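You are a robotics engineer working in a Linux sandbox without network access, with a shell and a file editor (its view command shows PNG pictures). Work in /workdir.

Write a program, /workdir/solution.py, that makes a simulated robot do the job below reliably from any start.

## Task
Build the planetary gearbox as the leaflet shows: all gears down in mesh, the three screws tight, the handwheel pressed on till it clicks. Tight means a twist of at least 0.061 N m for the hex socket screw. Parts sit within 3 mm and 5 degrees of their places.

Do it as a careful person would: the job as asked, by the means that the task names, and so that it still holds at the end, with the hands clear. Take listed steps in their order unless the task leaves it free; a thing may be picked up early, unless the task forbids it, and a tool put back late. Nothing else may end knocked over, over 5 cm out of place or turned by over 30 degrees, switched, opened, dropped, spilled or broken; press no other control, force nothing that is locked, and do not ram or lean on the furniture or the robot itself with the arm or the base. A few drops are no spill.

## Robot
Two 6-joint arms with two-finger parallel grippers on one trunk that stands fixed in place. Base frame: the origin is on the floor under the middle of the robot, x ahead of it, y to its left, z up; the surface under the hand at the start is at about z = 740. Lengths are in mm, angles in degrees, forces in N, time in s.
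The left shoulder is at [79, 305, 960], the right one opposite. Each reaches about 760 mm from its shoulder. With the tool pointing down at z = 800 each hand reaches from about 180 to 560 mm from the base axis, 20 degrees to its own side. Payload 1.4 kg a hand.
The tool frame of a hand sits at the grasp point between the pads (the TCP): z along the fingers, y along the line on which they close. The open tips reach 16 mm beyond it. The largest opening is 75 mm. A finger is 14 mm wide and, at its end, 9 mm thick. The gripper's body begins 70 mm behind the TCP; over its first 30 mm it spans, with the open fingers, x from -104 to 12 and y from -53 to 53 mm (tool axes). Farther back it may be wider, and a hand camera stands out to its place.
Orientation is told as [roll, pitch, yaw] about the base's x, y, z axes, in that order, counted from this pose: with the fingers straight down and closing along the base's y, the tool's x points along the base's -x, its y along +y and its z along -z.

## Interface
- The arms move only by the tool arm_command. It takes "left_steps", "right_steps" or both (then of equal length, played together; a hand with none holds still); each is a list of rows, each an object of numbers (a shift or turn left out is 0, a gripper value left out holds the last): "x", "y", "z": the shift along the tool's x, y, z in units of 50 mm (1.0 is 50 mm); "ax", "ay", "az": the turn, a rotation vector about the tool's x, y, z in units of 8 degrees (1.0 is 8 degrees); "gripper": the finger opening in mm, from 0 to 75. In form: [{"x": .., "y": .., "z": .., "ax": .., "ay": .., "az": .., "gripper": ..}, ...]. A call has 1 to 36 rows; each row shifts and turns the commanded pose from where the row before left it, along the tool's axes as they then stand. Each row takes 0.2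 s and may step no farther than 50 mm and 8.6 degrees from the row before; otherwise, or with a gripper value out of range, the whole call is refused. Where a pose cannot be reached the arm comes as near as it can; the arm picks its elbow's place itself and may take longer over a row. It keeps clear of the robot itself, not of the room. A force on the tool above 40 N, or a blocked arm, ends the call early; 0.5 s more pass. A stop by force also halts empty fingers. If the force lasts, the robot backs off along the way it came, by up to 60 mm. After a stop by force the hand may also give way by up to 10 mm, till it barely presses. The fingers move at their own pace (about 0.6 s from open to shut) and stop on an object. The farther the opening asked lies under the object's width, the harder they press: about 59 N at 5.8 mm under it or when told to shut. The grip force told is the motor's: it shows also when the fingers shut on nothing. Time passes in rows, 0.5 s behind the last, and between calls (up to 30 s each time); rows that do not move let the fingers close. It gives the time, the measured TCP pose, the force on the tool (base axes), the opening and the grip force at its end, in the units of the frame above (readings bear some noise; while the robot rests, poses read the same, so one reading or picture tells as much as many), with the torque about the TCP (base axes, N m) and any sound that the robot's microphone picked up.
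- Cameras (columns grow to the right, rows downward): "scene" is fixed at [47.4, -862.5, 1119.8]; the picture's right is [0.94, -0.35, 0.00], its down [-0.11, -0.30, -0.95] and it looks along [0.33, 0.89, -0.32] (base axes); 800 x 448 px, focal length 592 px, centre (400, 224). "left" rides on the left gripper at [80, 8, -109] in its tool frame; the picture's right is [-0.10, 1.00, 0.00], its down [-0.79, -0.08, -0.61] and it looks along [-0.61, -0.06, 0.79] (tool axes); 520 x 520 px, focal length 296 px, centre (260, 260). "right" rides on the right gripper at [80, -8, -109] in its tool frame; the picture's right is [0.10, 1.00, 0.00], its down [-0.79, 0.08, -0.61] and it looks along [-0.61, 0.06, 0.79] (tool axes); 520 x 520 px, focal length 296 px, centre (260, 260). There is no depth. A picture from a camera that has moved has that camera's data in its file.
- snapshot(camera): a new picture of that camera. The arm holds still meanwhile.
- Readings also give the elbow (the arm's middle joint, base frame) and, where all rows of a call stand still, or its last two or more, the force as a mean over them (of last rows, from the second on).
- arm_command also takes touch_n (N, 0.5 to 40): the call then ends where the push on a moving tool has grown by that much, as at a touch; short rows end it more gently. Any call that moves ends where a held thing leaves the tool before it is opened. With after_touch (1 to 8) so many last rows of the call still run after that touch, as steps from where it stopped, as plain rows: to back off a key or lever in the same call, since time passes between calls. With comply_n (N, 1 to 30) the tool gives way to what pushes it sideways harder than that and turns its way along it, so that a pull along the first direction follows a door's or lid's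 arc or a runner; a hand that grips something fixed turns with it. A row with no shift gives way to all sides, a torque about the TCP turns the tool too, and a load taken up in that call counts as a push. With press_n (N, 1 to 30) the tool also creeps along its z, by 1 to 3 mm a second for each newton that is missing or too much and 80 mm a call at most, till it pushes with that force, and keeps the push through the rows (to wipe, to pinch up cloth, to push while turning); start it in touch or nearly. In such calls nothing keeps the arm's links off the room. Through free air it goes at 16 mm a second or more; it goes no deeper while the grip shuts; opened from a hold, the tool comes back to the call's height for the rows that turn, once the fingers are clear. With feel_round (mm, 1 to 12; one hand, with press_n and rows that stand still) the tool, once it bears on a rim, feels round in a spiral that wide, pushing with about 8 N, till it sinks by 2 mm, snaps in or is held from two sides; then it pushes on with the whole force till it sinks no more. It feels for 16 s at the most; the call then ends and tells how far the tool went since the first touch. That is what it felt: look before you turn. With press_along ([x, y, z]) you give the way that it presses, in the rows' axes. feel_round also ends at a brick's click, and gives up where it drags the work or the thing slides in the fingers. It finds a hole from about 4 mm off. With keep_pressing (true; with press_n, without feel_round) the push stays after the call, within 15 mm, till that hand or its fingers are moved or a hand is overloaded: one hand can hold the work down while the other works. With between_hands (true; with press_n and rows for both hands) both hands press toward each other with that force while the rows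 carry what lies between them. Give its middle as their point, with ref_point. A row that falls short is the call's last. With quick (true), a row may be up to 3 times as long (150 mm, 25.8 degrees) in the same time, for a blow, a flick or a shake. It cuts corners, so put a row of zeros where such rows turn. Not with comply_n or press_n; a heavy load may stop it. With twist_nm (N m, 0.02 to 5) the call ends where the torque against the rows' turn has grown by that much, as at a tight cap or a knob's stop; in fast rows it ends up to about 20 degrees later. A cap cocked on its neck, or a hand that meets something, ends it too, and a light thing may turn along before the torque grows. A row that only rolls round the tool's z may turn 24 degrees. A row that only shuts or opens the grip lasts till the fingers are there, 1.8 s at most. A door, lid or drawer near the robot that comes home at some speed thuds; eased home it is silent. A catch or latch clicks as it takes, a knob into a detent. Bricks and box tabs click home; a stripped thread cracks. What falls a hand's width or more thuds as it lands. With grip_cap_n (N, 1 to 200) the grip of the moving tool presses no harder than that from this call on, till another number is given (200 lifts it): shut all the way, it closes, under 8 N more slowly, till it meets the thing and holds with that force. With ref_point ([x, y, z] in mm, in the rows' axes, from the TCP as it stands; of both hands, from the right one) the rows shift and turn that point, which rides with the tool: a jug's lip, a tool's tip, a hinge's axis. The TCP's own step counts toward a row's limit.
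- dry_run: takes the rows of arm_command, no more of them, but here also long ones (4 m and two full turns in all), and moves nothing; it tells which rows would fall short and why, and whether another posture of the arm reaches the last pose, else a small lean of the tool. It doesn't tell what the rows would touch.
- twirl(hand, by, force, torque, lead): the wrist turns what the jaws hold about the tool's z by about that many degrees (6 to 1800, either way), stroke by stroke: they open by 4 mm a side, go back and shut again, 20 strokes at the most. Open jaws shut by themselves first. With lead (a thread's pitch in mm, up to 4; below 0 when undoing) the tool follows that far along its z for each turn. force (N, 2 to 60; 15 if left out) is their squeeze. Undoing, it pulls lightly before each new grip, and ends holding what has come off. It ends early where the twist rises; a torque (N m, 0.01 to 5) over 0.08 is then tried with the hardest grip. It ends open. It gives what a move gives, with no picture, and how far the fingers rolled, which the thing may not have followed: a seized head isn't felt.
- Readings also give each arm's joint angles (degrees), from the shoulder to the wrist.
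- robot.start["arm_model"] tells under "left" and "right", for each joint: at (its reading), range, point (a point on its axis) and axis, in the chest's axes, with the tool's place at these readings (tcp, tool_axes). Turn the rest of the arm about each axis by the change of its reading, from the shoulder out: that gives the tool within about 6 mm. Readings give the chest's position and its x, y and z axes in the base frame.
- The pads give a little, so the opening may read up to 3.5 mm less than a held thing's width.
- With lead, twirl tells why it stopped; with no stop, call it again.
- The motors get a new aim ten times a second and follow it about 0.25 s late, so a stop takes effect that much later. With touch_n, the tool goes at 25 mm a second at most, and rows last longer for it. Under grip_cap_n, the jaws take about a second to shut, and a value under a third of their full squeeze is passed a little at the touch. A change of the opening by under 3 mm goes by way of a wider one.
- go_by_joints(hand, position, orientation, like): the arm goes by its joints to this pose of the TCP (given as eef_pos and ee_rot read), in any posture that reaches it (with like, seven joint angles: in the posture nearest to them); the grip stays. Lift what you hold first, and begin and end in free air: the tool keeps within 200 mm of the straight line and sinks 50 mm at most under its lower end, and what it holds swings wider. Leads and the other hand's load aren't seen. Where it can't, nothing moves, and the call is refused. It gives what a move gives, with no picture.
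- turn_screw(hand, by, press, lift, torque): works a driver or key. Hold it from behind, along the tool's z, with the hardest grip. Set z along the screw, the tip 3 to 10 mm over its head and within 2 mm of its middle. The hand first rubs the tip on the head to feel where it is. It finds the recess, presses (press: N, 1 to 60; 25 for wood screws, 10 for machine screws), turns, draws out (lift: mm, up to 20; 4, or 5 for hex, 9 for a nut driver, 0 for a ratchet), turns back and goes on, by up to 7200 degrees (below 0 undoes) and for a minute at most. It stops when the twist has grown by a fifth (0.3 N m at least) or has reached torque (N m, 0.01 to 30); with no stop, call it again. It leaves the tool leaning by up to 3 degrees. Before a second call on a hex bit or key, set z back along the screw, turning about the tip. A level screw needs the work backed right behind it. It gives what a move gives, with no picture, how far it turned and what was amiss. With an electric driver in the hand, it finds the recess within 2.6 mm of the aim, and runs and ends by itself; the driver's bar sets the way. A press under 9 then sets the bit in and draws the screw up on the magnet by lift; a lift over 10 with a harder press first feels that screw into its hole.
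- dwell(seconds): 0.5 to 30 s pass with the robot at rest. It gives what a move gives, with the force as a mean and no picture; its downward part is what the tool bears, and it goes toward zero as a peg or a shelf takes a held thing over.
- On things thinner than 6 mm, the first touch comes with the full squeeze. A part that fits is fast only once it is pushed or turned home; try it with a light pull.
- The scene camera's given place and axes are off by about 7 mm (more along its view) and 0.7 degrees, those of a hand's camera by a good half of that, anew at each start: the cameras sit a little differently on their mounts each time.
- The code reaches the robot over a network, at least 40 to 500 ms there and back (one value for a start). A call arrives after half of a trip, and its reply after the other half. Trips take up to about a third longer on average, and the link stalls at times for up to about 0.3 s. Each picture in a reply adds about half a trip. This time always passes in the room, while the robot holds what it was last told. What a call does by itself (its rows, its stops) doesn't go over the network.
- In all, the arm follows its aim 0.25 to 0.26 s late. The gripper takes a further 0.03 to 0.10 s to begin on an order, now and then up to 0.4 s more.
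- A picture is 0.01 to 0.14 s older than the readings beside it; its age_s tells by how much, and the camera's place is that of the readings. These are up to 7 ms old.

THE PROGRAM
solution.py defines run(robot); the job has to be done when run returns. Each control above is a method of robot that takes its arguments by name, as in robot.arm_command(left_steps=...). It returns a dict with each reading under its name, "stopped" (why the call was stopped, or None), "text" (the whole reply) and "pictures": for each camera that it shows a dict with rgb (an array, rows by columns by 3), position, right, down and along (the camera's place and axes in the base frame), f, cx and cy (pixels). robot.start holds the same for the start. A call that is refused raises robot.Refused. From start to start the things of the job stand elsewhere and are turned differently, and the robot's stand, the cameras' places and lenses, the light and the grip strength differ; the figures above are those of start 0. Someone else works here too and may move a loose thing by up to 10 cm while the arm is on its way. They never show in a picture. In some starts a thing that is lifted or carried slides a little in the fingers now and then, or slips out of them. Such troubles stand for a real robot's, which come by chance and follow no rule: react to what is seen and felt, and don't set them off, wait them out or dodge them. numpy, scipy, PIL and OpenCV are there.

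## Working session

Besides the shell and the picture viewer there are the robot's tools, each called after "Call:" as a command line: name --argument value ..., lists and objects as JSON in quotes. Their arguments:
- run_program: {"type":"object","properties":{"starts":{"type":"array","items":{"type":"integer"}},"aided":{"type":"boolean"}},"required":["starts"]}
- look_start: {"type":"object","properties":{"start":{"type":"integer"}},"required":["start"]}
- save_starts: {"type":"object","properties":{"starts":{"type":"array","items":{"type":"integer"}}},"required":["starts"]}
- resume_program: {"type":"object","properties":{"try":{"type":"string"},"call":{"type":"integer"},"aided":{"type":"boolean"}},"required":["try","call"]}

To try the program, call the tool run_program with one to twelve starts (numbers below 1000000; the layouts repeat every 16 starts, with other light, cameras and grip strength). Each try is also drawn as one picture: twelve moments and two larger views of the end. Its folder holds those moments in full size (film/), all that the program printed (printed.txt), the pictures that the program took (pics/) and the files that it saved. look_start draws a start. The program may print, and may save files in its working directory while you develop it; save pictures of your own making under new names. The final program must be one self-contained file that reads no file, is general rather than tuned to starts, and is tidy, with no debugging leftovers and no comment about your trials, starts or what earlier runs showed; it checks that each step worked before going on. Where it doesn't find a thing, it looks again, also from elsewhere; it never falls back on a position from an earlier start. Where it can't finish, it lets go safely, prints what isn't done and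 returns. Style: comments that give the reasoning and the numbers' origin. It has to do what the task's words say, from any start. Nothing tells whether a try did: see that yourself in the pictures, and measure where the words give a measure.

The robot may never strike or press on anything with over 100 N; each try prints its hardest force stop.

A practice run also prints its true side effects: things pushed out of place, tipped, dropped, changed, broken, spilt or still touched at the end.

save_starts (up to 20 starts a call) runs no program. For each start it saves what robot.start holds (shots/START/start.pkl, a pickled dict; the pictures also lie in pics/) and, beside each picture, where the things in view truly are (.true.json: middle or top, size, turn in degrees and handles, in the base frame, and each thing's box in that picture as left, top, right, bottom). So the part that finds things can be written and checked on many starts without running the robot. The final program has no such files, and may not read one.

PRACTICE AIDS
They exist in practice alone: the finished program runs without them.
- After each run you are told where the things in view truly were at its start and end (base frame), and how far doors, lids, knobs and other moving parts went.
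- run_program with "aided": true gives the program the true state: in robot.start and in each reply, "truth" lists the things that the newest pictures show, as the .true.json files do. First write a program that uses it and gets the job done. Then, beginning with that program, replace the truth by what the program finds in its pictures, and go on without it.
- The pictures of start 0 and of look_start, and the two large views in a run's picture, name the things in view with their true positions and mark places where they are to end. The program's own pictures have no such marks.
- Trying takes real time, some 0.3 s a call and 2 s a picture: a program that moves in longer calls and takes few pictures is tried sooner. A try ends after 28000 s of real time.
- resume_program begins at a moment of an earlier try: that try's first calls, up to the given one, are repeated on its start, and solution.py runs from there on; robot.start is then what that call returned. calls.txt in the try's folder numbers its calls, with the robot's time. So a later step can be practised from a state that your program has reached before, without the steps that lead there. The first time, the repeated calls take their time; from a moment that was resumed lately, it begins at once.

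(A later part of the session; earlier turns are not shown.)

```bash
        tips = max(HEAD_GAP + 1 - screw.turned * PITCH / 360, 2.6)
        leeway_z = 0.7 if tips < 3.5 else 1.3

        def goal():
            place = self.base.at([*screw.pose.p[:2], KEEPER_TOP + tips - GRIPS[SCREW].tips])
            return Pose(place) @ holding(SCREW, yaw, lean)
        for _ in range(6):
            hand.descend(goal(), height=26)
            view = hand.look()
            snap(view, "head", SCREW, self.base @ Pose([*screw.pose.p[:2], KEEPER_TOP - 10]))
            if not self.see_base(view, 5) and not self.find_base([view]):
                raise Trouble("the base is not where it was")
            off = hand.pose.p - goal().p
            note("  regrip", rz(-yaw) @ off, tips, self.base.yaw, self.head_height(view, screw), "t", hand.reply["time_s"])
            if flat(off) < 1.8 and abs(off[2]) < leeway_z:
                hand.set_grip(3.0)
                if hand.opening > 5:
                    return
                hand.set_grip(SCREW_OPENING)
        raise Trouble("the fingers did not get hold of a screw's head")

    def head_height(self, view, screw):
        """How high a screw's head stands above the keeper: it is seen from aside, and stays over its post."""
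        head = self.base @ Pose([*screw.pose.p[:2], KEEPER_TOP + 1])
        seen = HEAD.fit(view, head, 4)
        away = head.inverse().at(view.camera.p) - [0, 0, HEAD.height / 2]
        return 1 - head.inverse().at(seen.p)[:2] @ away[:2] / (away[:2] @ away[:2]) * away[2], seen.score

    def tighten(self, screw):
        """Drive a screw in with the fingers, stroke by stroke, until it resists twice in a row.

        The robot's own twirl lets these soft arms wander off the head, so each stroke starts from a
        fresh, checked grip. The pads slip at about twice the twist asked for, which spares the thread.
        """
        plans = {False: self.strokes(screw, (0, 7, 14)), True: self.strokes(screw, (0,))}
        resisted, last = 0, None
        for _ in range(60):
            late = screw.turned > NEARLY_HOME or resisted > 0
            hand, lean, yaws = plans[late]
            if late:        # short and slow, round the middle of the reach
                start = yaws[max(len(yaws) // 2 - 5, 0)]
                angles = np.arange(-3.0, max(yaws[-1] - start, -72), -3.0)
            else:
                start, angles = yaws[0], np.array(yaws[1:]) - yaws[0]
            if hand is not last:
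                note("== tighten", hand.name, lean, len(yaws) * 7, len(plans[True][2]) * 7)
                self.travel(hand, Pose(self.base.at([*screw.pose.p[:2], KEEPER_TOP + 25])) @ holding(SCREW, start, lean), SCREW_OPENING)
                last = hand
            self.take_head(hand, screw, start, lean)
            centre, before = self.base.at(screw.pose.p), hand.pose.yaw
            hand.swivel(centre, [0], PUSH)
            note("   pushed", hand.twist, hand.opening, hand.reply[hand.name + "_finger_force"], hand.force)
            stopped = hand.swivel(centre, angles, PUSH, twist_nm=TIGHT * (1 if late else 1.6))["stopped"]
            angle = (before - hand.pose.yaw + 20) % 360 - 20
            note("   stroke", screw.turned, angle, angles[-1], hand.twist, hand.aim - hand.q, hand.force, hand.opening)
            screw.turned += angle
            resisted = resisted + 1 if stopped and hand.opening > 5 and (angle < 25 or not resisted) else 0
            hand.ease()
            hand.set_grip(SCREW_OPENING)
            if resisted > 2 and screw.turned > NEARLY_HOME or screw.turned > 3000:
                screw.tight = True
                hand.rise(40)
                return
        raise Trouble("a screw did not get tight")

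    # ------------------------------------------------------------ the whole

    def make_safe(self):
        """Set down what is held, and take both hands away."""
        for hand in self.hands:
            if hand.thing is not None and hand.holds():
                hand.rise(45)
                self.put_down(hand)
            elif hand.pose.p[2] < 830:
                hand.set_grip(hand.opening + 8)
                hand.rise(45)
            hand.thing = hand.hold = None
        for hand in self.hands:
            self.park(hand)

    def persist(self, step, *arguments):
        """Do a step; when it fails, start it over from a new look at the bench."""
        for failures in range(4):
            try:
                return step(*arguments)
            except Trouble as trouble:
                print(f"Looking again, as {trouble}.")
                note("!! trouble", trouble)
                self.make_safe()
                self.look_again(failures)
        step(*arguments)

    def build(self):
        self.survey()
        for kind in PARTS:
            while len(self.placed(kind)) < kind.count:
                self.persist(self.add, kind)
            for screw in self.placed(SCREW):
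                if not screw.tight:
                    self.persist(self.tighten, screw)
        self.make_safe()
E
python3 - <<'E'
p='/workdir/src/30_parts.py';s=open(p).read()
s=s.replace("BOARD_TOP, HOLDER_TOP, HANDLE_BOTTOM, HANDLE_TOP = 12.0, 60.0, 108.0, 135.0","BOARD_SIDES = (-57, 39, -33, 176)\nBOARD_TOP, PEG_SHOULDER, PEG_TOP, HOLDER_TOP, HANDLE_BOTTOM, HANDLE_TOP = 12.0, 18.0, 23.0, 60.0, 108.0, 135.0")
s=s.replace("box(-57, 39, -33, 176)","box(*BOARD_SIDES)").replace("(BOARD_TOP, 18, [disc(6","(BOARD_TOP, PEG_SHOULDER, [disc(6").replace("(18, 23, [disc(3.5","(PEG_SHOULDER, PEG_TOP, [disc(3.5")
a=s.index("def sightings(");b=s.index("def agree(")
s=s[:a]+'''def sightings(view, kind, z):
    """The parts of one kind that a view shows, roughly, if they stand at height z."""
    if kind not in view.sighted:
        view.sighted[kind] = []
        for guess in hunches(view, kind, z):
            if kind is HANDLE or wood_around(view, kind, guess) > 0.4:
                pose = kind.fit(view, guess, 0.8 * kind.radius + 2, coarse=True)
                if pose.score > 0.6 and pose.share > 0.45:
                    weight = (pose.score - 0.5) * pose.share * min(view.scale(pose.p), 1.0)
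                    view.sighted[kind].append((view.project(pose.at([0, 0, kind.middle])), pose, weight))
    found = []
    for pixel, first, weight in view.sighted[kind]:         # the calibration may have changed since
        pose = Pose(view.locate(pixel, z + kind.middle) - UP * kind.middle, first.R)
        pose.view, pose.share, pose.weight = view, first.share, weight
        found.append(pose)
    return found


'''+s[b:]
s=s.replace("        self.radius = max(np.linalg","        self.middle = (self.height + min(layer[0] for layer in layers)) / 2\n        self.radius = max(np.linalg",1)
open(p,'w').write(s)
p='/workdir/src/20_view.py';s=open(p).read()
s=s.replace("        self.tints = {}\n","        self.tints, self.sighted = {}, {}\n")
open(p,'w').write(s)
p='/workdir/src/50_room.py';s=open(p).read()
s=s.replace("self.add(board, 18, 6, peg)","self.add(board, PEG_SHOULDER, 6, peg)").replace("self.add(board, 23, 3.5, peg)","self.add(board, PEG_TOP, 3.5, peg)")
open(p,'w').write(s)
p='/workdir/src/60_job.py';s=open(p).read()
s=s.replace("pose.at([0, 0, kind.height / 2])) for pose in best","pose.at([0, 0, kind.middle])) for pose in best")
open(p,'w').write(s)
p='/workdir/src/40_hand.py';s=open(p).read()
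s=s.replace('''    def joints(self, pose):''','''    @property
    def part(self):
        """The pose of the held part."""
        return self.pose @ self.hold.inverse()

    def load(self, tool):
        """Solids that cover the held part, if any, with the tool at this pose."""
        return [] if self.thing is None else self.thing.kind.solids(tool @ self.hold.inverse(), 1)

    def holds(self):
        """Whether the part is still there; the pads give by up to 3.5 mm."""
        return self.opening > GRIPS[self.thing.kind].width - 4.5

    def joints(self, pose):''')
open(p,'w').write(s)
p='/workdir/dev/off.py';s=open(p).read()
s=s.replace("v.tints={}","v.tints={};v.sighted={}")
s+='''
def stocked(run):
    j=mkjob(f'/workdir/runs/{run}/survey.pkl');j.refine();j.bench=Bench(j.views);j.take_stock()
    j.area=cv2.convexHull(np.float32([t.pose.p[:2] for t in j.loose]+[j.base.p[:2]]));return j
'''
open(p,'w').write(s)
E
cat >> dev/dbg.py <<'E'

def where(job, hand, seat):
    p = job.base.inverse() @ hand.part
    return np.array([*(rz(job.base.yaw - hand.pose.yaw - 180) @ (p.p - seat.p))[:2], p.p[2], wrap(p.yaw - seat.yaw), *p.R[:2, 2] * 57.3])
E
cat > dev/r7.py <<'E'
def run(robot):
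    import traceback
    cv2.setNumThreads(1)
    job = Job(robot)
    try:
        job.build()
    except Exception:
        note(traceback.format_exc()); print("failed", len(job.built))
E
cat > dev/t20.py <<'E'
from off import *
job=stocked(sys.argv[1])
def pick(hand,thing,hold): hand.thing=thing;hand.hold=hold
def put(hand,taker=None): spot=job.free_spot(hand.thing,hand,taker);note('  spot',spot.p);hand.thing.pose=spot;hand.thing=None
job.pick=pick;job.put_down=put
for kind in PARTS:
  for _ in range(kind.count):
    t=time.time();things=[t for t in job.loose if t.kind is kind]
    if not things: print('none',kind.name);continue
    th=min(things,key=lambda t:flat(t.pose.p-job.base.p))
    try: hand=job.fetch(th);seat=job.base.inverse()@job.best_seat(hand,job.room(th),kind,hand.hold)[1];hand.thing=None
    except Trouble as e: print(e);seat=job.seats(kind)[0]
    job.loose.remove(th);job.built.append(th);th.pose=seat
    if time.time()-t>2: print('   cpu',round(time.time()-t,1))
  if kind is SCREW:
    for s in job.placed(SCREW):
      for l in ((0,7,14),(0,)):
        try: h,lean,y=job.strokes(s,l);print('  strokes',h.name,lean,len(y)*7,end='')
        except Trouble as e: print(e,end='')
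    print()
E
dev/build.sh dev/dbg.py dev/r7.py; cd dev; time python3 t20.py 022_start59; python3 t20.py 019_start42 | grep -v stock
```

```text
board [500.6 -251.4 740.0] 0.00 [510.3 -252.7 740.0] -0.57 0.74 [510.0 -249.9 740.0] -0.73 0.82 [509.0 -249.4 740.0] -1.09 0.86 [505.4 -255.9 740.0] -0.04 0.85
stock ring gear [398.7 164.7 740.0] 5.50 21
stock keeper [580.1 68.8 740.0] 4.86 15
stock planet [381.3 303.6 740.0] 4.38 13
stock planet [549.6 205.4 740.0] 3.20 11
stock planet [488.2 349.5 740.0] 1.89 6
stock handwheel [598.8 -95.2 740.0] 2.93 10
stock sun gear [425.8 -122.9 740.0] 5.34 17
stock bearing [487.3 -150.9 752.0] 1.52 6
stock bearing [495.7 -205.3 752.0] 1.43 6
stock bearing [530.2 -119.7 752.0] 1.09 6
stock screw [500.1 100.2 740.0] 5.96 16
stock screw [335.6 -230.2 740.0] 5.22 14
stock screw [583.5 -225.2 740.0] 2.83 9
== bearing [530.2 -119.7 752.0] direct right 0 0.56 0.01 0.57 3.01 t 0.00
== bearing [487.3 -150.9 752.0] direct right 0 0.00 0.01 0.01 3.01 t 0.00
== bearing [495.7 -205.3 752.0] direct right 0 4.04 0.08 4.22 6.26 t 0.00
== sun gear [425.8 -122.9 740.0] direct right 0 0.03 1.77 1.81 4.77 t 0.00
== planet [549.6 205.4 740.0] direct left 0 0.29 0.09 0.38 3.09 t 0.00
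== planet [381.3 303.6 740.0] direct left 0 0.00 0.14 0.15 3.14 t 0.00
== planet [488.2 349.5 740.0] direct left 0 0.00 0.22 0.22 3.22 t 0.00
== ring gear [398.7 164.7 740.0] direct left 0 0.00 0.17 0.17 3.17 t 0.00
== keeper [580.1 68.8 740.0] relay left 28 0.03 0.54 inf 4.82 t 0.00
  spot [415.0 315.0 740.0]
== keeper [415.0 315.0 740.0] direct left 0 0.00 0.54 0.54 6.54 t 0.00
== screw [500.1 100.2 740.0] direct left 0 0.10 0.35 0.45 3.35 t 0.00
== screw [335.6 -230.2 740.0] direct right 0 0.00 0.35 0.35 3.35 t 0.00
== screw [583.5 -225.2 740.0] relay right -21 0.73 0.55 5.25 4.99 t 0.00
  spot [400.0 150.0 740.0]
== screw [400.0 150.0 740.0] direct left 0 0.00 0.55 0.55 6.55 t 0.00
  strokes left 7 217  strokes right 0 168  strokes right 7 217  strokes left 0 161  strokes left 0 203  strokes left 0 203
== handwheel [598.8 -95.2 740.0] relay right 28 0.00 0.21 7.98 4.46 t 0.00
  spot [400.0 165.0 740.0]
== handwheel [400.0 165.0 740.0] direct left 0 0.00 0.21 0.21 6.21 t 0.00
board [449.8 -297.1 740.0] 0.00 [455.1 -299.5 740.0] -1.13 0.59 [449.6 -300.5 740.0] -1.15 0.79 [451.4 -298.7 740.0] -1.41 0.76 [450.2 -300.3 740.0] -1.26 0.83
== bearing [432.8 -178.0 752.0] direct right 0 0.00 0.00 0.00 3.00 t 0.00
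== bearing [477.3 -154.6 752.0] direct right 0 0.14 0.02 0.16 3.02 t 0.00
none bearing
== sun gear [318.5 -307.1 740.0] direct right 0 0.14 1.78 1.92 4.78 t 0.00
== planet [461.5 44.0 740.0] direct left 0 0.05 0.00 0.05 3.00 t 0.00
== planet [474.6 148.1 740.0] direct left 0 0.00 0.00 0.22 3.00 t 0.00
== planet [443.9 281.4 740.0] direct left 0 0.00 0.00 0.43 3.00 t 0.00
== ring gear [343.6 151.6 740.0] direct left 0 0.00 0.19 0.19 3.19 t 0.00
== keeper [349.1 -165.3 740.0] direct right 7 0.03 0.47 0.99 3.47 t 0.00
== screw [450.3 -89.4 740.0] direct right 0 0.00 0.35 0.35 3.35 t 0.00
== screw [331.8 -239.3 740.0] direct right 0 0.00 0.35 0.35 3.35 t 0.00
== screw [388.2 -311.5 740.0] relay right 48 2.25 0.36 inf 9.30 t 0.00
  spot [355.0 135.0 740.0]
== screw [355.0 135.0 740.0] direct left 0 0.00 0.36 0.36 6.36 t 0.00
  strokes right 0 217  strokes right 0 217  strokes left 0 217  strokes left 0 217  strokes right 7 217  strokes right 0 112
== handwheel [574.3 -229.2 740.0] direct right 0 0.47 0.14 0.61 3.14 t 0.00
real	1m4.075s
user	0m50.298s
sys	0m3.614s
```

```bash
cd /workdir; wc -l src/*.py dev/r7.py dev/dbg.py solution.py
```

```text
   161 src/10_head.py
   342 src/20_view.py
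   284 src/30_parts.py
   231 src/40_hand.py
   108 src/50_room.py
   140 src/55_grasp.py
   220 src/60_job.py
   455 src/65_work.py
     8 dev/r7.py
    58 dev/dbg.py
  2007 solution.py
  4014 total
```

```bash
cd /workdir; cat src/10_head.py src/20_view.py
```

```text
"""Build the planetary gearbox with two soft arms and their hand cameras."""
from functools import lru_cache
from itertools import groupby, product

import cv2
import numpy as np
from scipy.ndimage import map_coordinates
from scipy.optimize import least_squares
from scipy.spatial.transform import Rotation

TABLE = 740.0                   # height of the bench, from the robot's description
UP = np.array([0.0, 0.0, 1.0])
TIP = 16.0                      # the fingertips lie this far beyond the TCP


class Trouble(Exception):
    """A step did not work; the text says which."""


# ---------------------------------------------------------------- geometry

def about(axis, degrees):
    """Rotation matrix about x, y or z (0, 1, 2); for an array of angles, one matrix each."""
    c, s = np.cos(np.radians(degrees)), np.sin(np.radians(degrees))
    i, j = (axis + 1) % 3, (axis + 2) % 3
    R = np.zeros(np.shape(degrees) + (3, 3))
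    R[..., axis, axis], R[..., i, i], R[..., j, j], R[..., i, j], R[..., j, i] = 1, c, c, -s, s
    return R


def rx(degrees):
    return about(0, degrees)


def ry(degrees):
    return about(1, degrees)


def rz(degrees):
    return about(2, degrees)


def turn(vector):
    """Rotation matrix of a rotation vector in degrees."""
    return cv2.Rodrigues(np.radians(np.asarray(vector, float)))[0]


def turn_vector(matrix):
    return Rotation.from_matrix(matrix).as_rotvec(degrees=True)


DOWN = np.diag([-1.0, 1.0, -1.0])       # tool axes at roll = pitch = yaw = 0


def tool_axes(yaw, lean=0.0):
    """Tool axes with a level closing line; a lean above 0 points the fingers away from the camera."""
    return rz(yaw) @ ry(-lean) @ DOWN


def wrap(angle, period=360.0):
    return (angle + period / 2) % period - period / 2


def heading(vector):
    return np.degrees(np.arctan2(vector[1], vector[0]))


def polar(radius, angle, z=0.0):
    angle = np.radians(angle)
    return np.stack(np.broadcast_arrays(radius * np.cos(angle), radius * np.sin(angle), z), -1)


def circle(radius, z=0.0, count=48):
    return polar(radius, np.arange(count) * 360.0 / count, z)


def flat(vector):
    """Length of the level part of a vector."""
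    return float(np.hypot(vector[0], vector[1]))


def slant(axes):
    """Degrees by which a part's own z is off the vertical."""
    return float(np.degrees(np.arccos(np.clip(axes[2, 2], -1, 1))))


class Pose:
    """Place and axes (columns) of a tool, a camera or a part."""

    def __init__(self, place, axes=np.eye(3)):
        self.p = np.array(place, float)
        self.R = np.array(axes, float)

    def __matmul__(self, other):
        return Pose(self.at(other.p), self.R @ other.R)

    def at(self, points):
        return np.asarray(points, float) @ self.R.T + self.p

    def inverse(self):
        return Pose(-self.R.T @ self.p, self.R.T)

    def moved(self, shift, rotation=(0, 0, 0)):
        """Shifted, and turned about its own origin; both along the outer axes."""
        return Pose(self.p + shift, turn(rotation) @ self.R)

    @property
    def yaw(self):
        return heading(self.R[:, 0])


# -------------------------------------------------------------- kinematics
# Link lengths taken from robot.start["arm_model"]; they give the read pose within 0.2 mm.
SHOULDER_OUT, UPPER_ARM, FOREARM, FOREARM_SIDE, WRIST = 20.2, 264.0, 245.0, 60.0, 73.8
TCP_FROM_WRIST = np.array([44.1, 0.0, 166.6])
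# The joints' ranges; the elbow is kept from stretching fully, where it has no hold on the reach.
LOWEST = np.array([-148.0, -88.0, 24.0, -88.0, 2.0, -118.0])
HIGHEST = np.array([173.0, 118.0, 175.0, 88.0, 178.0, 118.0])


def shoulder(side):
    """Where the first axis passes the shoulder's height; side is 1 for right, -1 for left."""
    return np.array([60.0, -300.0 * side, 960.0])


def forward(q, side):
    """The tool's pose at these joint angles; rows of angles give rows of places and axes."""
    q = np.transpose(q)
    R = rz(side * q[0])
    p = shoulder(side) + R @ [SHOULDER_OUT, 0, 0]
    for angle, link in ((q[1], [0, 0, UPPER_ARM]), (q[2], [-FOREARM_SIDE, 0, FOREARM]), (q[3], [0, 0, WRIST])):
        R = R @ ry(angle)
        p = p + R @ link
    R = R @ rx(side * (q[4] - 90)) @ rz(side * q[5])
    return Pose(p + R @ TCP_FROM_WRIST, R)


def inverse(pose, side):
    """Elbow-up joint angles for a tool pose, or None beyond reach."""
    wrist = pose.p - pose.R @ TCP_FROM_WRIST - shoulder(side)
    swing = heading(wrist)
    wrist, rest = rz(-swing) @ wrist, rz(-swing) @ pose.R
    pitch = np.degrees(np.arctan2(rest[0, 2], rest[2, 2])) % 360
    rest = ry(-pitch) @ rest
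    sway = np.degrees(np.arctan2(-rest[1, 2], rest[2, 2]))
    roll = heading((rx(-sway) @ rest)[:, 0])
    x, _, z = wrist - [SHOULDER_OUT, 0, 0] - ry(pitch) @ [0, 0, WRIST]
    forearm = np.hypot(FOREARM, FOREARM_SIDE)
    cosine = (x * x + z * z - UPPER_ARM ** 2 - forearm ** 2) / (2 * UPPER_ARM * forearm)
    if abs(cosine) > 1:
        return None
    bend = np.arccos(cosine)
    upper = np.degrees(np.arctan2(x, z) - np.arctan2(forearm * np.sin(bend), UPPER_ARM + forearm * cosine))
    elbow = np.degrees(bend + np.arctan2(FOREARM_SIDE, FOREARM))
    return np.array([side * swing, upper, elbow, pitch - upper - elbow, 90 + side * sway, side * roll])


def leeway(q):
    """Degrees left to the nearest end of a joint's range."""
    return -90.0 if q is None else float(min(np.min(q - LOWEST), np.min(HIGHEST - q)))


# ---------------------------------------------------------------- pictures

def camera_mount(side):
    """The hand camera in the tool frame as the description gives it (axes: right, down, along)."""
    axes = np.array([[0.0975 * side, 0.9952, 0.0], [-0.787, 0.077 * side, -0.612], [-0.6092, 0.0597 * side, 0.7908]])
    return Pose([80.0, -8.0 * side, -109.0], Rotation.from_matrix(axes.T).as_matrix())


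# A finger's outline as its camera sees it: x, distance from the pad's face, z (measured in pictures).
FINGER_OUTLINE = np.array([[-20.61, 0.15, -1.23], [-4.64, 0.0, 15.72], [5.51, 0.09, 16.0],
                           [6.07, 2.66, 16.86], [6.18, 7.56, -10.99], [6.49, 10.21, -18.13]])
FINGER_ROOT = np.array([[7.0, 25.0, -53.0], [7.0, 0.0, -66.0], [-100.0, 0.0, -66.0], [-62.0, 0.0, -38.0]])
BODY_EDGE = np.array([[9.0, -66.0, -54.0], [9.0, 66.0, -54.0], [25.0, 50.0, -125.0], [25.0, -50.0, -125.0]])


def blur(image, sigma):
    return cv2.GaussianBlur(image, (0, 0), sigma)


def ramp(value, low, high):
    """0 at low, 1 at high, straight in between."""
    return np.clip((value - low) / (high - low), 0, 1)


def sample(image, pixels):
    return map_coordinates(image, [pixels[..., 1], pixels[..., 0]], order=1, mode="constant", cval=np.nan)


def edge_search(image, pixels, normals, reach):
    """The steepest rise in brightness along each normal: where it is, and how steep."""
    steps = np.arange(-reach - 1, reach + 1.01, 0.5)
    profile = sample(image, pixels[:, None] + normals[:, None] * steps[:, None])
    rise = profile[:, 2:] - profile[:, :-2]
    outside = np.isnan(rise).any(1)
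    rise, steps = np.nan_to_num(rise), steps[1:-1]
    best = np.clip(np.argmax(rise, 1), 1, len(steps) - 2)
    a, b, c = (rise[np.arange(len(best)), best + k] for k in (-1, 0, 1))
    offset = steps[best] + 0.5 * np.clip(0.5 * (a - c) / np.minimum(a - 2 * b + c, -1e-6), -1, 1)
    return pixels + normals * offset[:, None], np.where(outside, 0, b)


def peak(scores):
    """Column, row (with fractions) and height of the highest score."""
    row, column = np.unravel_index(np.argmax(scores[1:-1, 1:-1]), scores[1:-1, 1:-1].shape)
    row, column = row + 1, column + 1

    def vertex(a, b, c):
        return float(np.clip(0.5 * (a - c) / min(a - 2 * b + c, -1e-9), -1, 1))
    return (column + vertex(*scores[row, column - 1:column + 2]),
            row + vertex(*scores[row - 1:row + 2, column]), float(scores[row, column]))


class View:
    """A hand camera's picture. Its pose comes from the joint readings and the hand's calibration."""

    def __init__(self, hand, picture):
        self.hand = hand
        self.rgb = picture["rgb"].astype(np.float32)
        self.size = np.array(self.rgb.shape[1::-1])
        self.focal = picture["f"]
        self.centre = np.array([picture["cx"], picture["cy"]]) - 0.5        # pixel centres count from 0
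        axes = Rotation.from_matrix(np.array([picture[key] for key in ("right", "down", "along")]).T)
        told = Pose(picture["position"], axes.as_matrix())
        self.q = inverse(told @ camera_mount(hand.side).inverse(), hand.side)
        self.q[0] -= hand.play
        self.opening = hand.opening
        self.tints, self.sighted = {}, {}
        self.update()

    def tinted(self, tint):
        if tint not in self.tints:
            self.tints[tint] = tint(self.rgb).astype(np.float32)
        return self.tints[tint]

    def update(self):
        """Take over the hand's present calibration."""
        self.tool = self.hand.true_pose(self.q)
        self.camera = self.tool @ self.hand.mount
        self.free = np.ones(self.rgb.shape[:2], np.uint8)
        self.blank(self.free, self.tool.at(BODY_EDGE))
        for sign in (1, -1):
            finger = (np.vstack([FINGER_OUTLINE, FINGER_ROOT]) + [0, self.opening / 2, 0]) * [1, sign, 1]
            self.blank(self.free, self.tool.at(finger[:6]))
            self.blank(self.free, self.tool.at(finger[[0, 4, 5, 6, 7, 8, 9]]))
        self.free = cv2.erode(self.free, np.ones((5, 5), np.uint8))

    def project(self, points, camera=None):
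        camera = camera or self.camera
        local = (np.asarray(points, float) - camera.p) @ camera.R
        return local[..., :2] / np.maximum(local[..., 2:], 1.0) * self.focal + self.centre

    def locate(self, pixels, z):
        """Where the rays through these pixels meet the level plane at height z."""
        offsets = (np.asarray(pixels, float) - self.centre) / self.focal
        rays = np.concatenate([offsets, np.ones_like(offsets[..., :1])], -1) @ self.camera.R.T
        return self.camera.p + rays * ((z - self.camera.p[2]) / np.minimum(rays[..., 2:], -1e-3))

    def scale(self, point):
        """Pixels per mm at a point."""
        return self.focal / max((point - self.camera.p) @ self.camera.R[:, 2], 1.0)

    def blank(self, mask, points):
        """Clear the mask behind the convex hull of the points."""
        pixels = np.clip(self.project(points), -4000, 4000)
        cv2.fillConvexPoly(mask, cv2.convexHull(np.rint(pixels).astype(np.int32)), 0)

    def free_of(self, solids):
        """The part of the picture that neither the gripper nor one of these convex solids hides."""
        mask = self.free.copy()
        for points in solids:
            self.blank(mask, points)
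        return mask

    def shows(self, points, mask=None):
        mask = self.free if mask is None else mask
        return np.nan_to_num(sample(mask.astype(np.float32), self.project(np.atleast_2d(points)))) > 0.99

    def from_above(self, image, pose, half, step):
        """The picture as it falls on the x-y plane of a pose; columns go along x, rows along y."""
        ticks = np.arange(-round(half / step), round(half / step) + 1) * step
        x, y = np.meshgrid(ticks, ticks)
        pixels = self.project(pose.at(np.dstack([x, y, 0 * x]))).astype(np.float32)
        return cv2.remap(image, pixels[..., 0], pixels[..., 1], cv2.INTER_LINEAR)

    def find_pattern(self, image, pose, pattern, reach, step):
        """Best place, within reach of a pose and in its plane, for a pattern sampled at this step."""
        patch = self.from_above(image, pose, len(pattern) // 2 * step + reach, step)
        scores = cv2.matchTemplate(patch, pattern, cv2.TM_CCOEFF_NORMED)
        column, row, score = peak(np.nan_to_num(scores))
        middle = (len(scores) - 1) / 2
        return pose.at([(column - middle) * step, (row - middle) * step, 0]), score


def ring_pattern(levels, half, step, soft=0.5):
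    """Concentric rings: levels is a list of (outer radius, brightness), from the inside out."""
    ticks = np.arange(-round(half / step), round(half / step) + 1) * step
    radius = np.hypot(*np.meshgrid(ticks, ticks))
    pattern = np.full(radius.shape, float(levels[0][1]))
    for (edge, inner), (_, outer) in zip(levels, levels[1:]):
        pattern += (outer - inner) * ramp(radius, edge - soft / 2, edge + soft / 2)
    return pattern.astype(np.float32)


# ---------------------------------------------------------------- the base
# Measured in pictures: a disc of 132 x 10 mm with a bevelled edge, three hollow posts 30 mm from
# its middle that end 28 mm above the bench. The base's own frame lies on the bench, x through a post.
DISC_RADIUS, DISC_TOP, POST_CIRCLE, POST_TOP = 66.0, 10.0, 30.0, 28.0
POST_ANGLES = (0.0, 120.0, 240.0)
DISC_RIMS = np.vstack([circle(65.9, 0, 120), circle(65.9, 9.2, 120), circle(65.1, DISC_TOP, 120)])
POST_PATTERN = ring_pattern([(2.1, 0.3), (3.4, 1), (99, 0)], 4.35, 0.15)


def outline(view, pose, points):
    """The points on the outline of a convex part, their pixels, and the outward normals there."""
    pixels = view.project(pose.at(points))
    order = cv2.convexHull(pixels.astype(np.float32), returnPoints=False)[:, 0]
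    pixels = pixels[order]
    along = np.roll(pixels, -1, 0) - pixels
    along /= np.maximum(np.linalg.norm(along, axis=1, keepdims=True), 1e-9)
    along += np.roll(along, 1, 0)
    normals = along[:, ::-1] * [1, -1] / np.maximum(np.linalg.norm(along, axis=1, keepdims=True), 1e-9)
    return points[order], pixels, normals * np.sign(np.sum(normals * (pixels - pixels.mean(0))))


def post_tops(view, base, mask):
    """The bright rings on top of the posts that show: (point on the base, pixel) each."""
    grey = view.rgb[..., :2].mean(2)
    found = []
    for angle in POST_ANGLES:
        top = polar(POST_CIRCLE, angle, POST_TOP - 0.6)         # the light catches their bevels
        if view.shows(base.at(top + circle(4.0, 0, 8)), mask).all():
            place, score = view.find_pattern(grey, base @ Pose(top), POST_PATTERN, 2.1, 0.15)
            if score > 0.45:
                found.append((top, view.project(place)))
    return found


def base_yaw(view, base, mask):
    """The turn of the base at which bright rings lie where its posts should begin and end."""
    step, angles, along = 0.5, np.arange(0, 360.0, 0.5), 0
    for z, levels in ((POST_TOP, [(2.1, 0.3), (3.4, 1), (99, 0)]), (DISC_TOP, [(4, 0.5), (6, 1), (99, 0)])):
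        patch = view.from_above(view.rgb[..., :2].mean(2), base @ Pose([0, 0, z]), 43, step)
        scores = cv2.matchTemplate(patch, ring_pattern(levels, levels[1][0] + 1.5, step), cv2.TM_CCOEFF_NORMED)
        rings = polar(POST_CIRCLE, angles, z)
        scores = sample(cv2.dilate(scores, np.ones((5, 5))), rings[:, :2] / step + (len(scores) - 1) / 2)
        along = along + scores * view.shows(base.at(rings), mask)
    return angles[np.argmax(blur(np.tile(along.reshape(3, -1).sum(0), 3)[None], 3)[0, 240:480])]


def fit_base(view, base, hidden=(), doubt=4.0, tilt_doubt=0.3, posts=True, find_yaw=False):
    """The base's pose in this view, from its grey rim against the wood and from its posts.

    doubt is how far off (mm) the given pose may be. None when the picture does not bear it out.
    """
    mask = cv2.erode(view.free_of(hidden), np.ones((5, 5), np.uint8))
    reds = blur(view.rgb[..., 0], 0.6)
    warmth = blur(view.rgb[..., 0] - view.rgb[..., 2], 1.2)
    reaches = [2, 2]
    while reaches[0] < doubt * view.scale(base.p):
        reaches.insert(0, reaches[0] * 1.6)
    guess, tops = base, []
    for count, reach in enumerate(reaches):
        points, pixels, normals = outline(view, base, DISC_RIMS)
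        edges, rise = edge_search(warmth if reach > 4 else reds, pixels, normals, reach)
        # Only an edge with the base's grey inside and wood outside is its rim.
        inside, outside = (np.nan_to_num(sample(reds, edges + k * normals)) for k in (-2.5, 2.5))
        cool, warm = (np.nan_to_num(sample(warmth, edges + k * normals)) for k in (-3, 3))
        good = view.shows(base.at(points), mask) & (rise > 0) & (warm > cool + 0.12 * outside)
        if good.sum() < 20:
            return None
        good &= (rise > 0.3 * np.median(rise[good])) & (inside > 0.6 * np.median(inside[good]))
        if posts and count == len(reaches) - 1:
            if find_yaw:
                return fit_base(view, base @ Pose([0, 0, 0], rz(base_yaw(view, base, mask))), hidden, 2, tilt_doubt)
            tops = post_tops(view, base, mask)

        def misfit(x):
            pose = base.moved(x[:3], x[3:])
            rim = np.sum((view.project(pose.at(points[good])) - edges[good]) * normals[good], 1)
            marks = [2 * (view.project(pose.at(top)) - pixel) for top, pixel in tops]
            expected = [*pose.R[:2, 2] * 57.3 / tilt_doubt, (pose.p[2] - guess.p[2]) / doubt,
                        x[5] / (5 if tops else 0.01)]
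            return np.concatenate([rim, *marks, np.array(expected) * reach / 4])

        def loss(squares):
            """Stray edges count little; what is expected of the pose always counts in full."""
            grown = 1 + np.where(np.arange(len(squares)) < len(squares) - 4, squares, 0)
            return np.array([np.where(grown > 1, np.log(grown), squares), 1 / grown, (grown > 1) * -1 / grown ** 2])
        fit = least_squares(misfit, np.zeros(6), loss=loss, f_scale=reach / 5)
        base = base.moved(fit.x[:3], fit.x[3:])
    close = np.abs(fit.fun[:good.sum()]) < 0.6
    if close.sum() < max(20, 0.7 * good.sum()):
        return None
    base.rim_points, base.posts_seen = int(close.sum()), len(tops)
    return base


def spot_base(view, near=None, reach=260, laden=False):
    """Middle of the grey disc in a view, and how well it stands out from the wood."""
    r, b = view.rgb[..., 0] + 8, view.rgb[..., 2] + 8
    inside = view.tinted(wood) == 0 if laden else (b > 0.82 * r) & (r < 1.1 * np.percentile(r, 75))
    signs = np.where(inside, 1.0, -1.0).astype(np.float32) * view.free
    if near is None:
        near = view.locate(view.centre - [0, 90], TABLE)
    plane, step = Pose([near[0], near[1], TABLE + DISC_TOP]), 3.0
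    pattern = ring_pattern([(60, 1), (71, 0), (86, -1.5), (999, 0)], 87, step)
    scores = cv2.matchTemplate(view.from_above(signs, plane, 87 + reach, step), pattern, cv2.TM_CCORR)
    column, row, score = peak(scores / np.abs(pattern).sum())
    middle = (len(scores) - 1) / 2
    return plane.at([(column - middle) * step, (row - middle) * step, -DISC_TOP]), score


# ------------------------------------------------------------- calibration

def finger_points(opening):
    """Points along both fingers' outlines in the tool frame, and the outline's direction at each."""
    points, directions = [], []
    for sign in (1, -1):
        corners = (FINGER_OUTLINE + [0, opening / 2, 0]) * [1, sign, 1]
        for start, end, count in zip(corners, corners[1:], (10, 6, 2, 10, 6)):
            shares = np.linspace(0.2, 0.8, count) if count > 2 else np.array([0.4, 0.6])
            points.append(start + shares[:, None] * (end - start))
            directions.append(np.tile(sign * (end - start), (count, 1)))
    return np.vstack(points), np.vstack(directions)


def finger_edges(views):
    """Where the open fingers' outlines lie in these views of one hand: points, pixels and normals.

    The fingers keep their place in the picture while the bench goes by, so the median picture shows
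    them dark on an even ground.
    """
    view = views[0]
    image = blur(np.median([v.rgb[..., 0] for v in views], 0).astype(np.float32), 0.7)
    points, directions = finger_points(np.mean([v.opening for v in views]))
    mount = camera_mount(view.hand.side)
    along = view.project(points + 0.01 * directions, mount) - view.project(points, mount)
    normals = along[:, ::-1] * [1, -1] / np.linalg.norm(along, axis=1, keepdims=True)
    coarse = blur(np.log(image + 10), 2)
    ticks = np.arange(-14, 14.1, 2)                 # the mounts differ by up to about 10 mm
    shifts = np.stack(np.meshgrid(ticks, ticks, ticks), -1).reshape(-1, 3)
    pixels = view.project(points - shifts[:, None], mount)
    contrast = np.mean(sample(coarse, pixels + 2.5 * normals) - sample(coarse, pixels - 2.5 * normals), 1)
    shift = shifts[np.nanargmax(contrast)]
    for reach in (5, 3, 2):
        edges, rise = edge_search(image, view.project(points - shift, mount), normals, reach)
        good = rise > 0.3 * np.median(rise)
        shift = least_squares(lambda x: np.sum((view.project(points - x, mount) - edges) * normals, 1)[good],
                              shift, loss="soft_l1", f_scale=0.3).x
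    return points[good], edges[good], normals[good]


def calibrate(hands, base, marks=()):
    """Fit each arm's joint offsets and camera mount, and the base's place, to all that was seen.

    marks holds, for each part that several views show, a list of (view, point on the part).
    The expected spreads: joint readings 1.5 degrees, mounts 4 mm and 0.3 degrees (from the
    description); play in the joints leaves 1 mm and 0.2 degrees in each sighting.
    """
    spread = np.tile([1.5] * 6 + [4.0] * 3 + [0.3] * 3, len(hands))
    shown = [(k, view, point) for k, mark in enumerate(marks) for view, point in mark]
    member = np.array([k for k, _, _ in shown], int)
    rays = np.array([view.camera.inverse().at(point) for _, view, point in shown]).reshape(-1, 3)
    heights = np.array([point[2] for _, _, point in shown])
    angles = np.array([view.q for _, view, _ in shown]).reshape(-1, 6)
    sides = np.array([view.hand.side for _, view, _ in shown])
    doubts = 1.0 + (np.linalg.norm(rays, axis=1) / 300) ** 3

    def cameras(hand, q):
        tools = forward(q + hand.offsets, hand.side)
        return tools.p + tools.R @ hand.mount.p, tools.R @ hand.mount.R

    def unpack(x):
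        for k, hand in enumerate(hands):
            own = x[3 + 12 * k:15 + 12 * k]
            hand.offsets, hand.mount = own[:6], camera_mount(hand.side).moved(own[6:9], own[9:])
        return base.moved([x[0], x[1], 0], [0, 0, x[2]])

    def misfit(x):
        moved = unpack(x)
        errors, places = [x[:3] / 100, x[3:] / spread], np.zeros((len(shown), 2))
        for hand in hands:
            view, (points, edges, normals) = hand.fingers
            errors.append(np.sum((view.project(points, hand.mount) - edges) * normals, 1) / 0.5)
            if hand.sightings:
                eyes, axes = cameras(hand, np.array([q for q, _ in hand.sightings]))
                offsets = np.array([seen.p for _, seen in hand.sightings])
                R = moved.R.T @ axes @ np.array([seen.R for _, seen in hand.sightings])
                turned = np.column_stack([R[:, :2, 2] * 57.3, wrap(heading(R[:, :, 0].T), 120)])
                weights = np.minimum(1.0, 200 / np.linalg.norm(offsets, axis=1, keepdims=True))
                errors += [(eyes + np.einsum("nij,nj->ni", axes, offsets) - moved.p) * weights, turned / 0.2 * weights]
            own = sides == hand.side
            eyes, axes = cameras(hand, angles[own])
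            along = np.einsum("nij,nj->ni", axes, rays[own])
            places[own] = (eyes + along * ((heights[own] - eyes[:, 2]) / along[:, 2])[:, None])[:, :2]
        for column in places.T:
            means = np.bincount(member, column / doubts ** 2) / np.bincount(member, 1 / doubts ** 2)
            errors.append((column - means[member]) / doubts)
        return np.concatenate([error.ravel() for error in errors])
    fit = least_squares(misfit, np.zeros(3 + len(spread)), loss="soft_l1", f_scale=1.5, ftol=1e-5)
    return unpack(fit.x)
```

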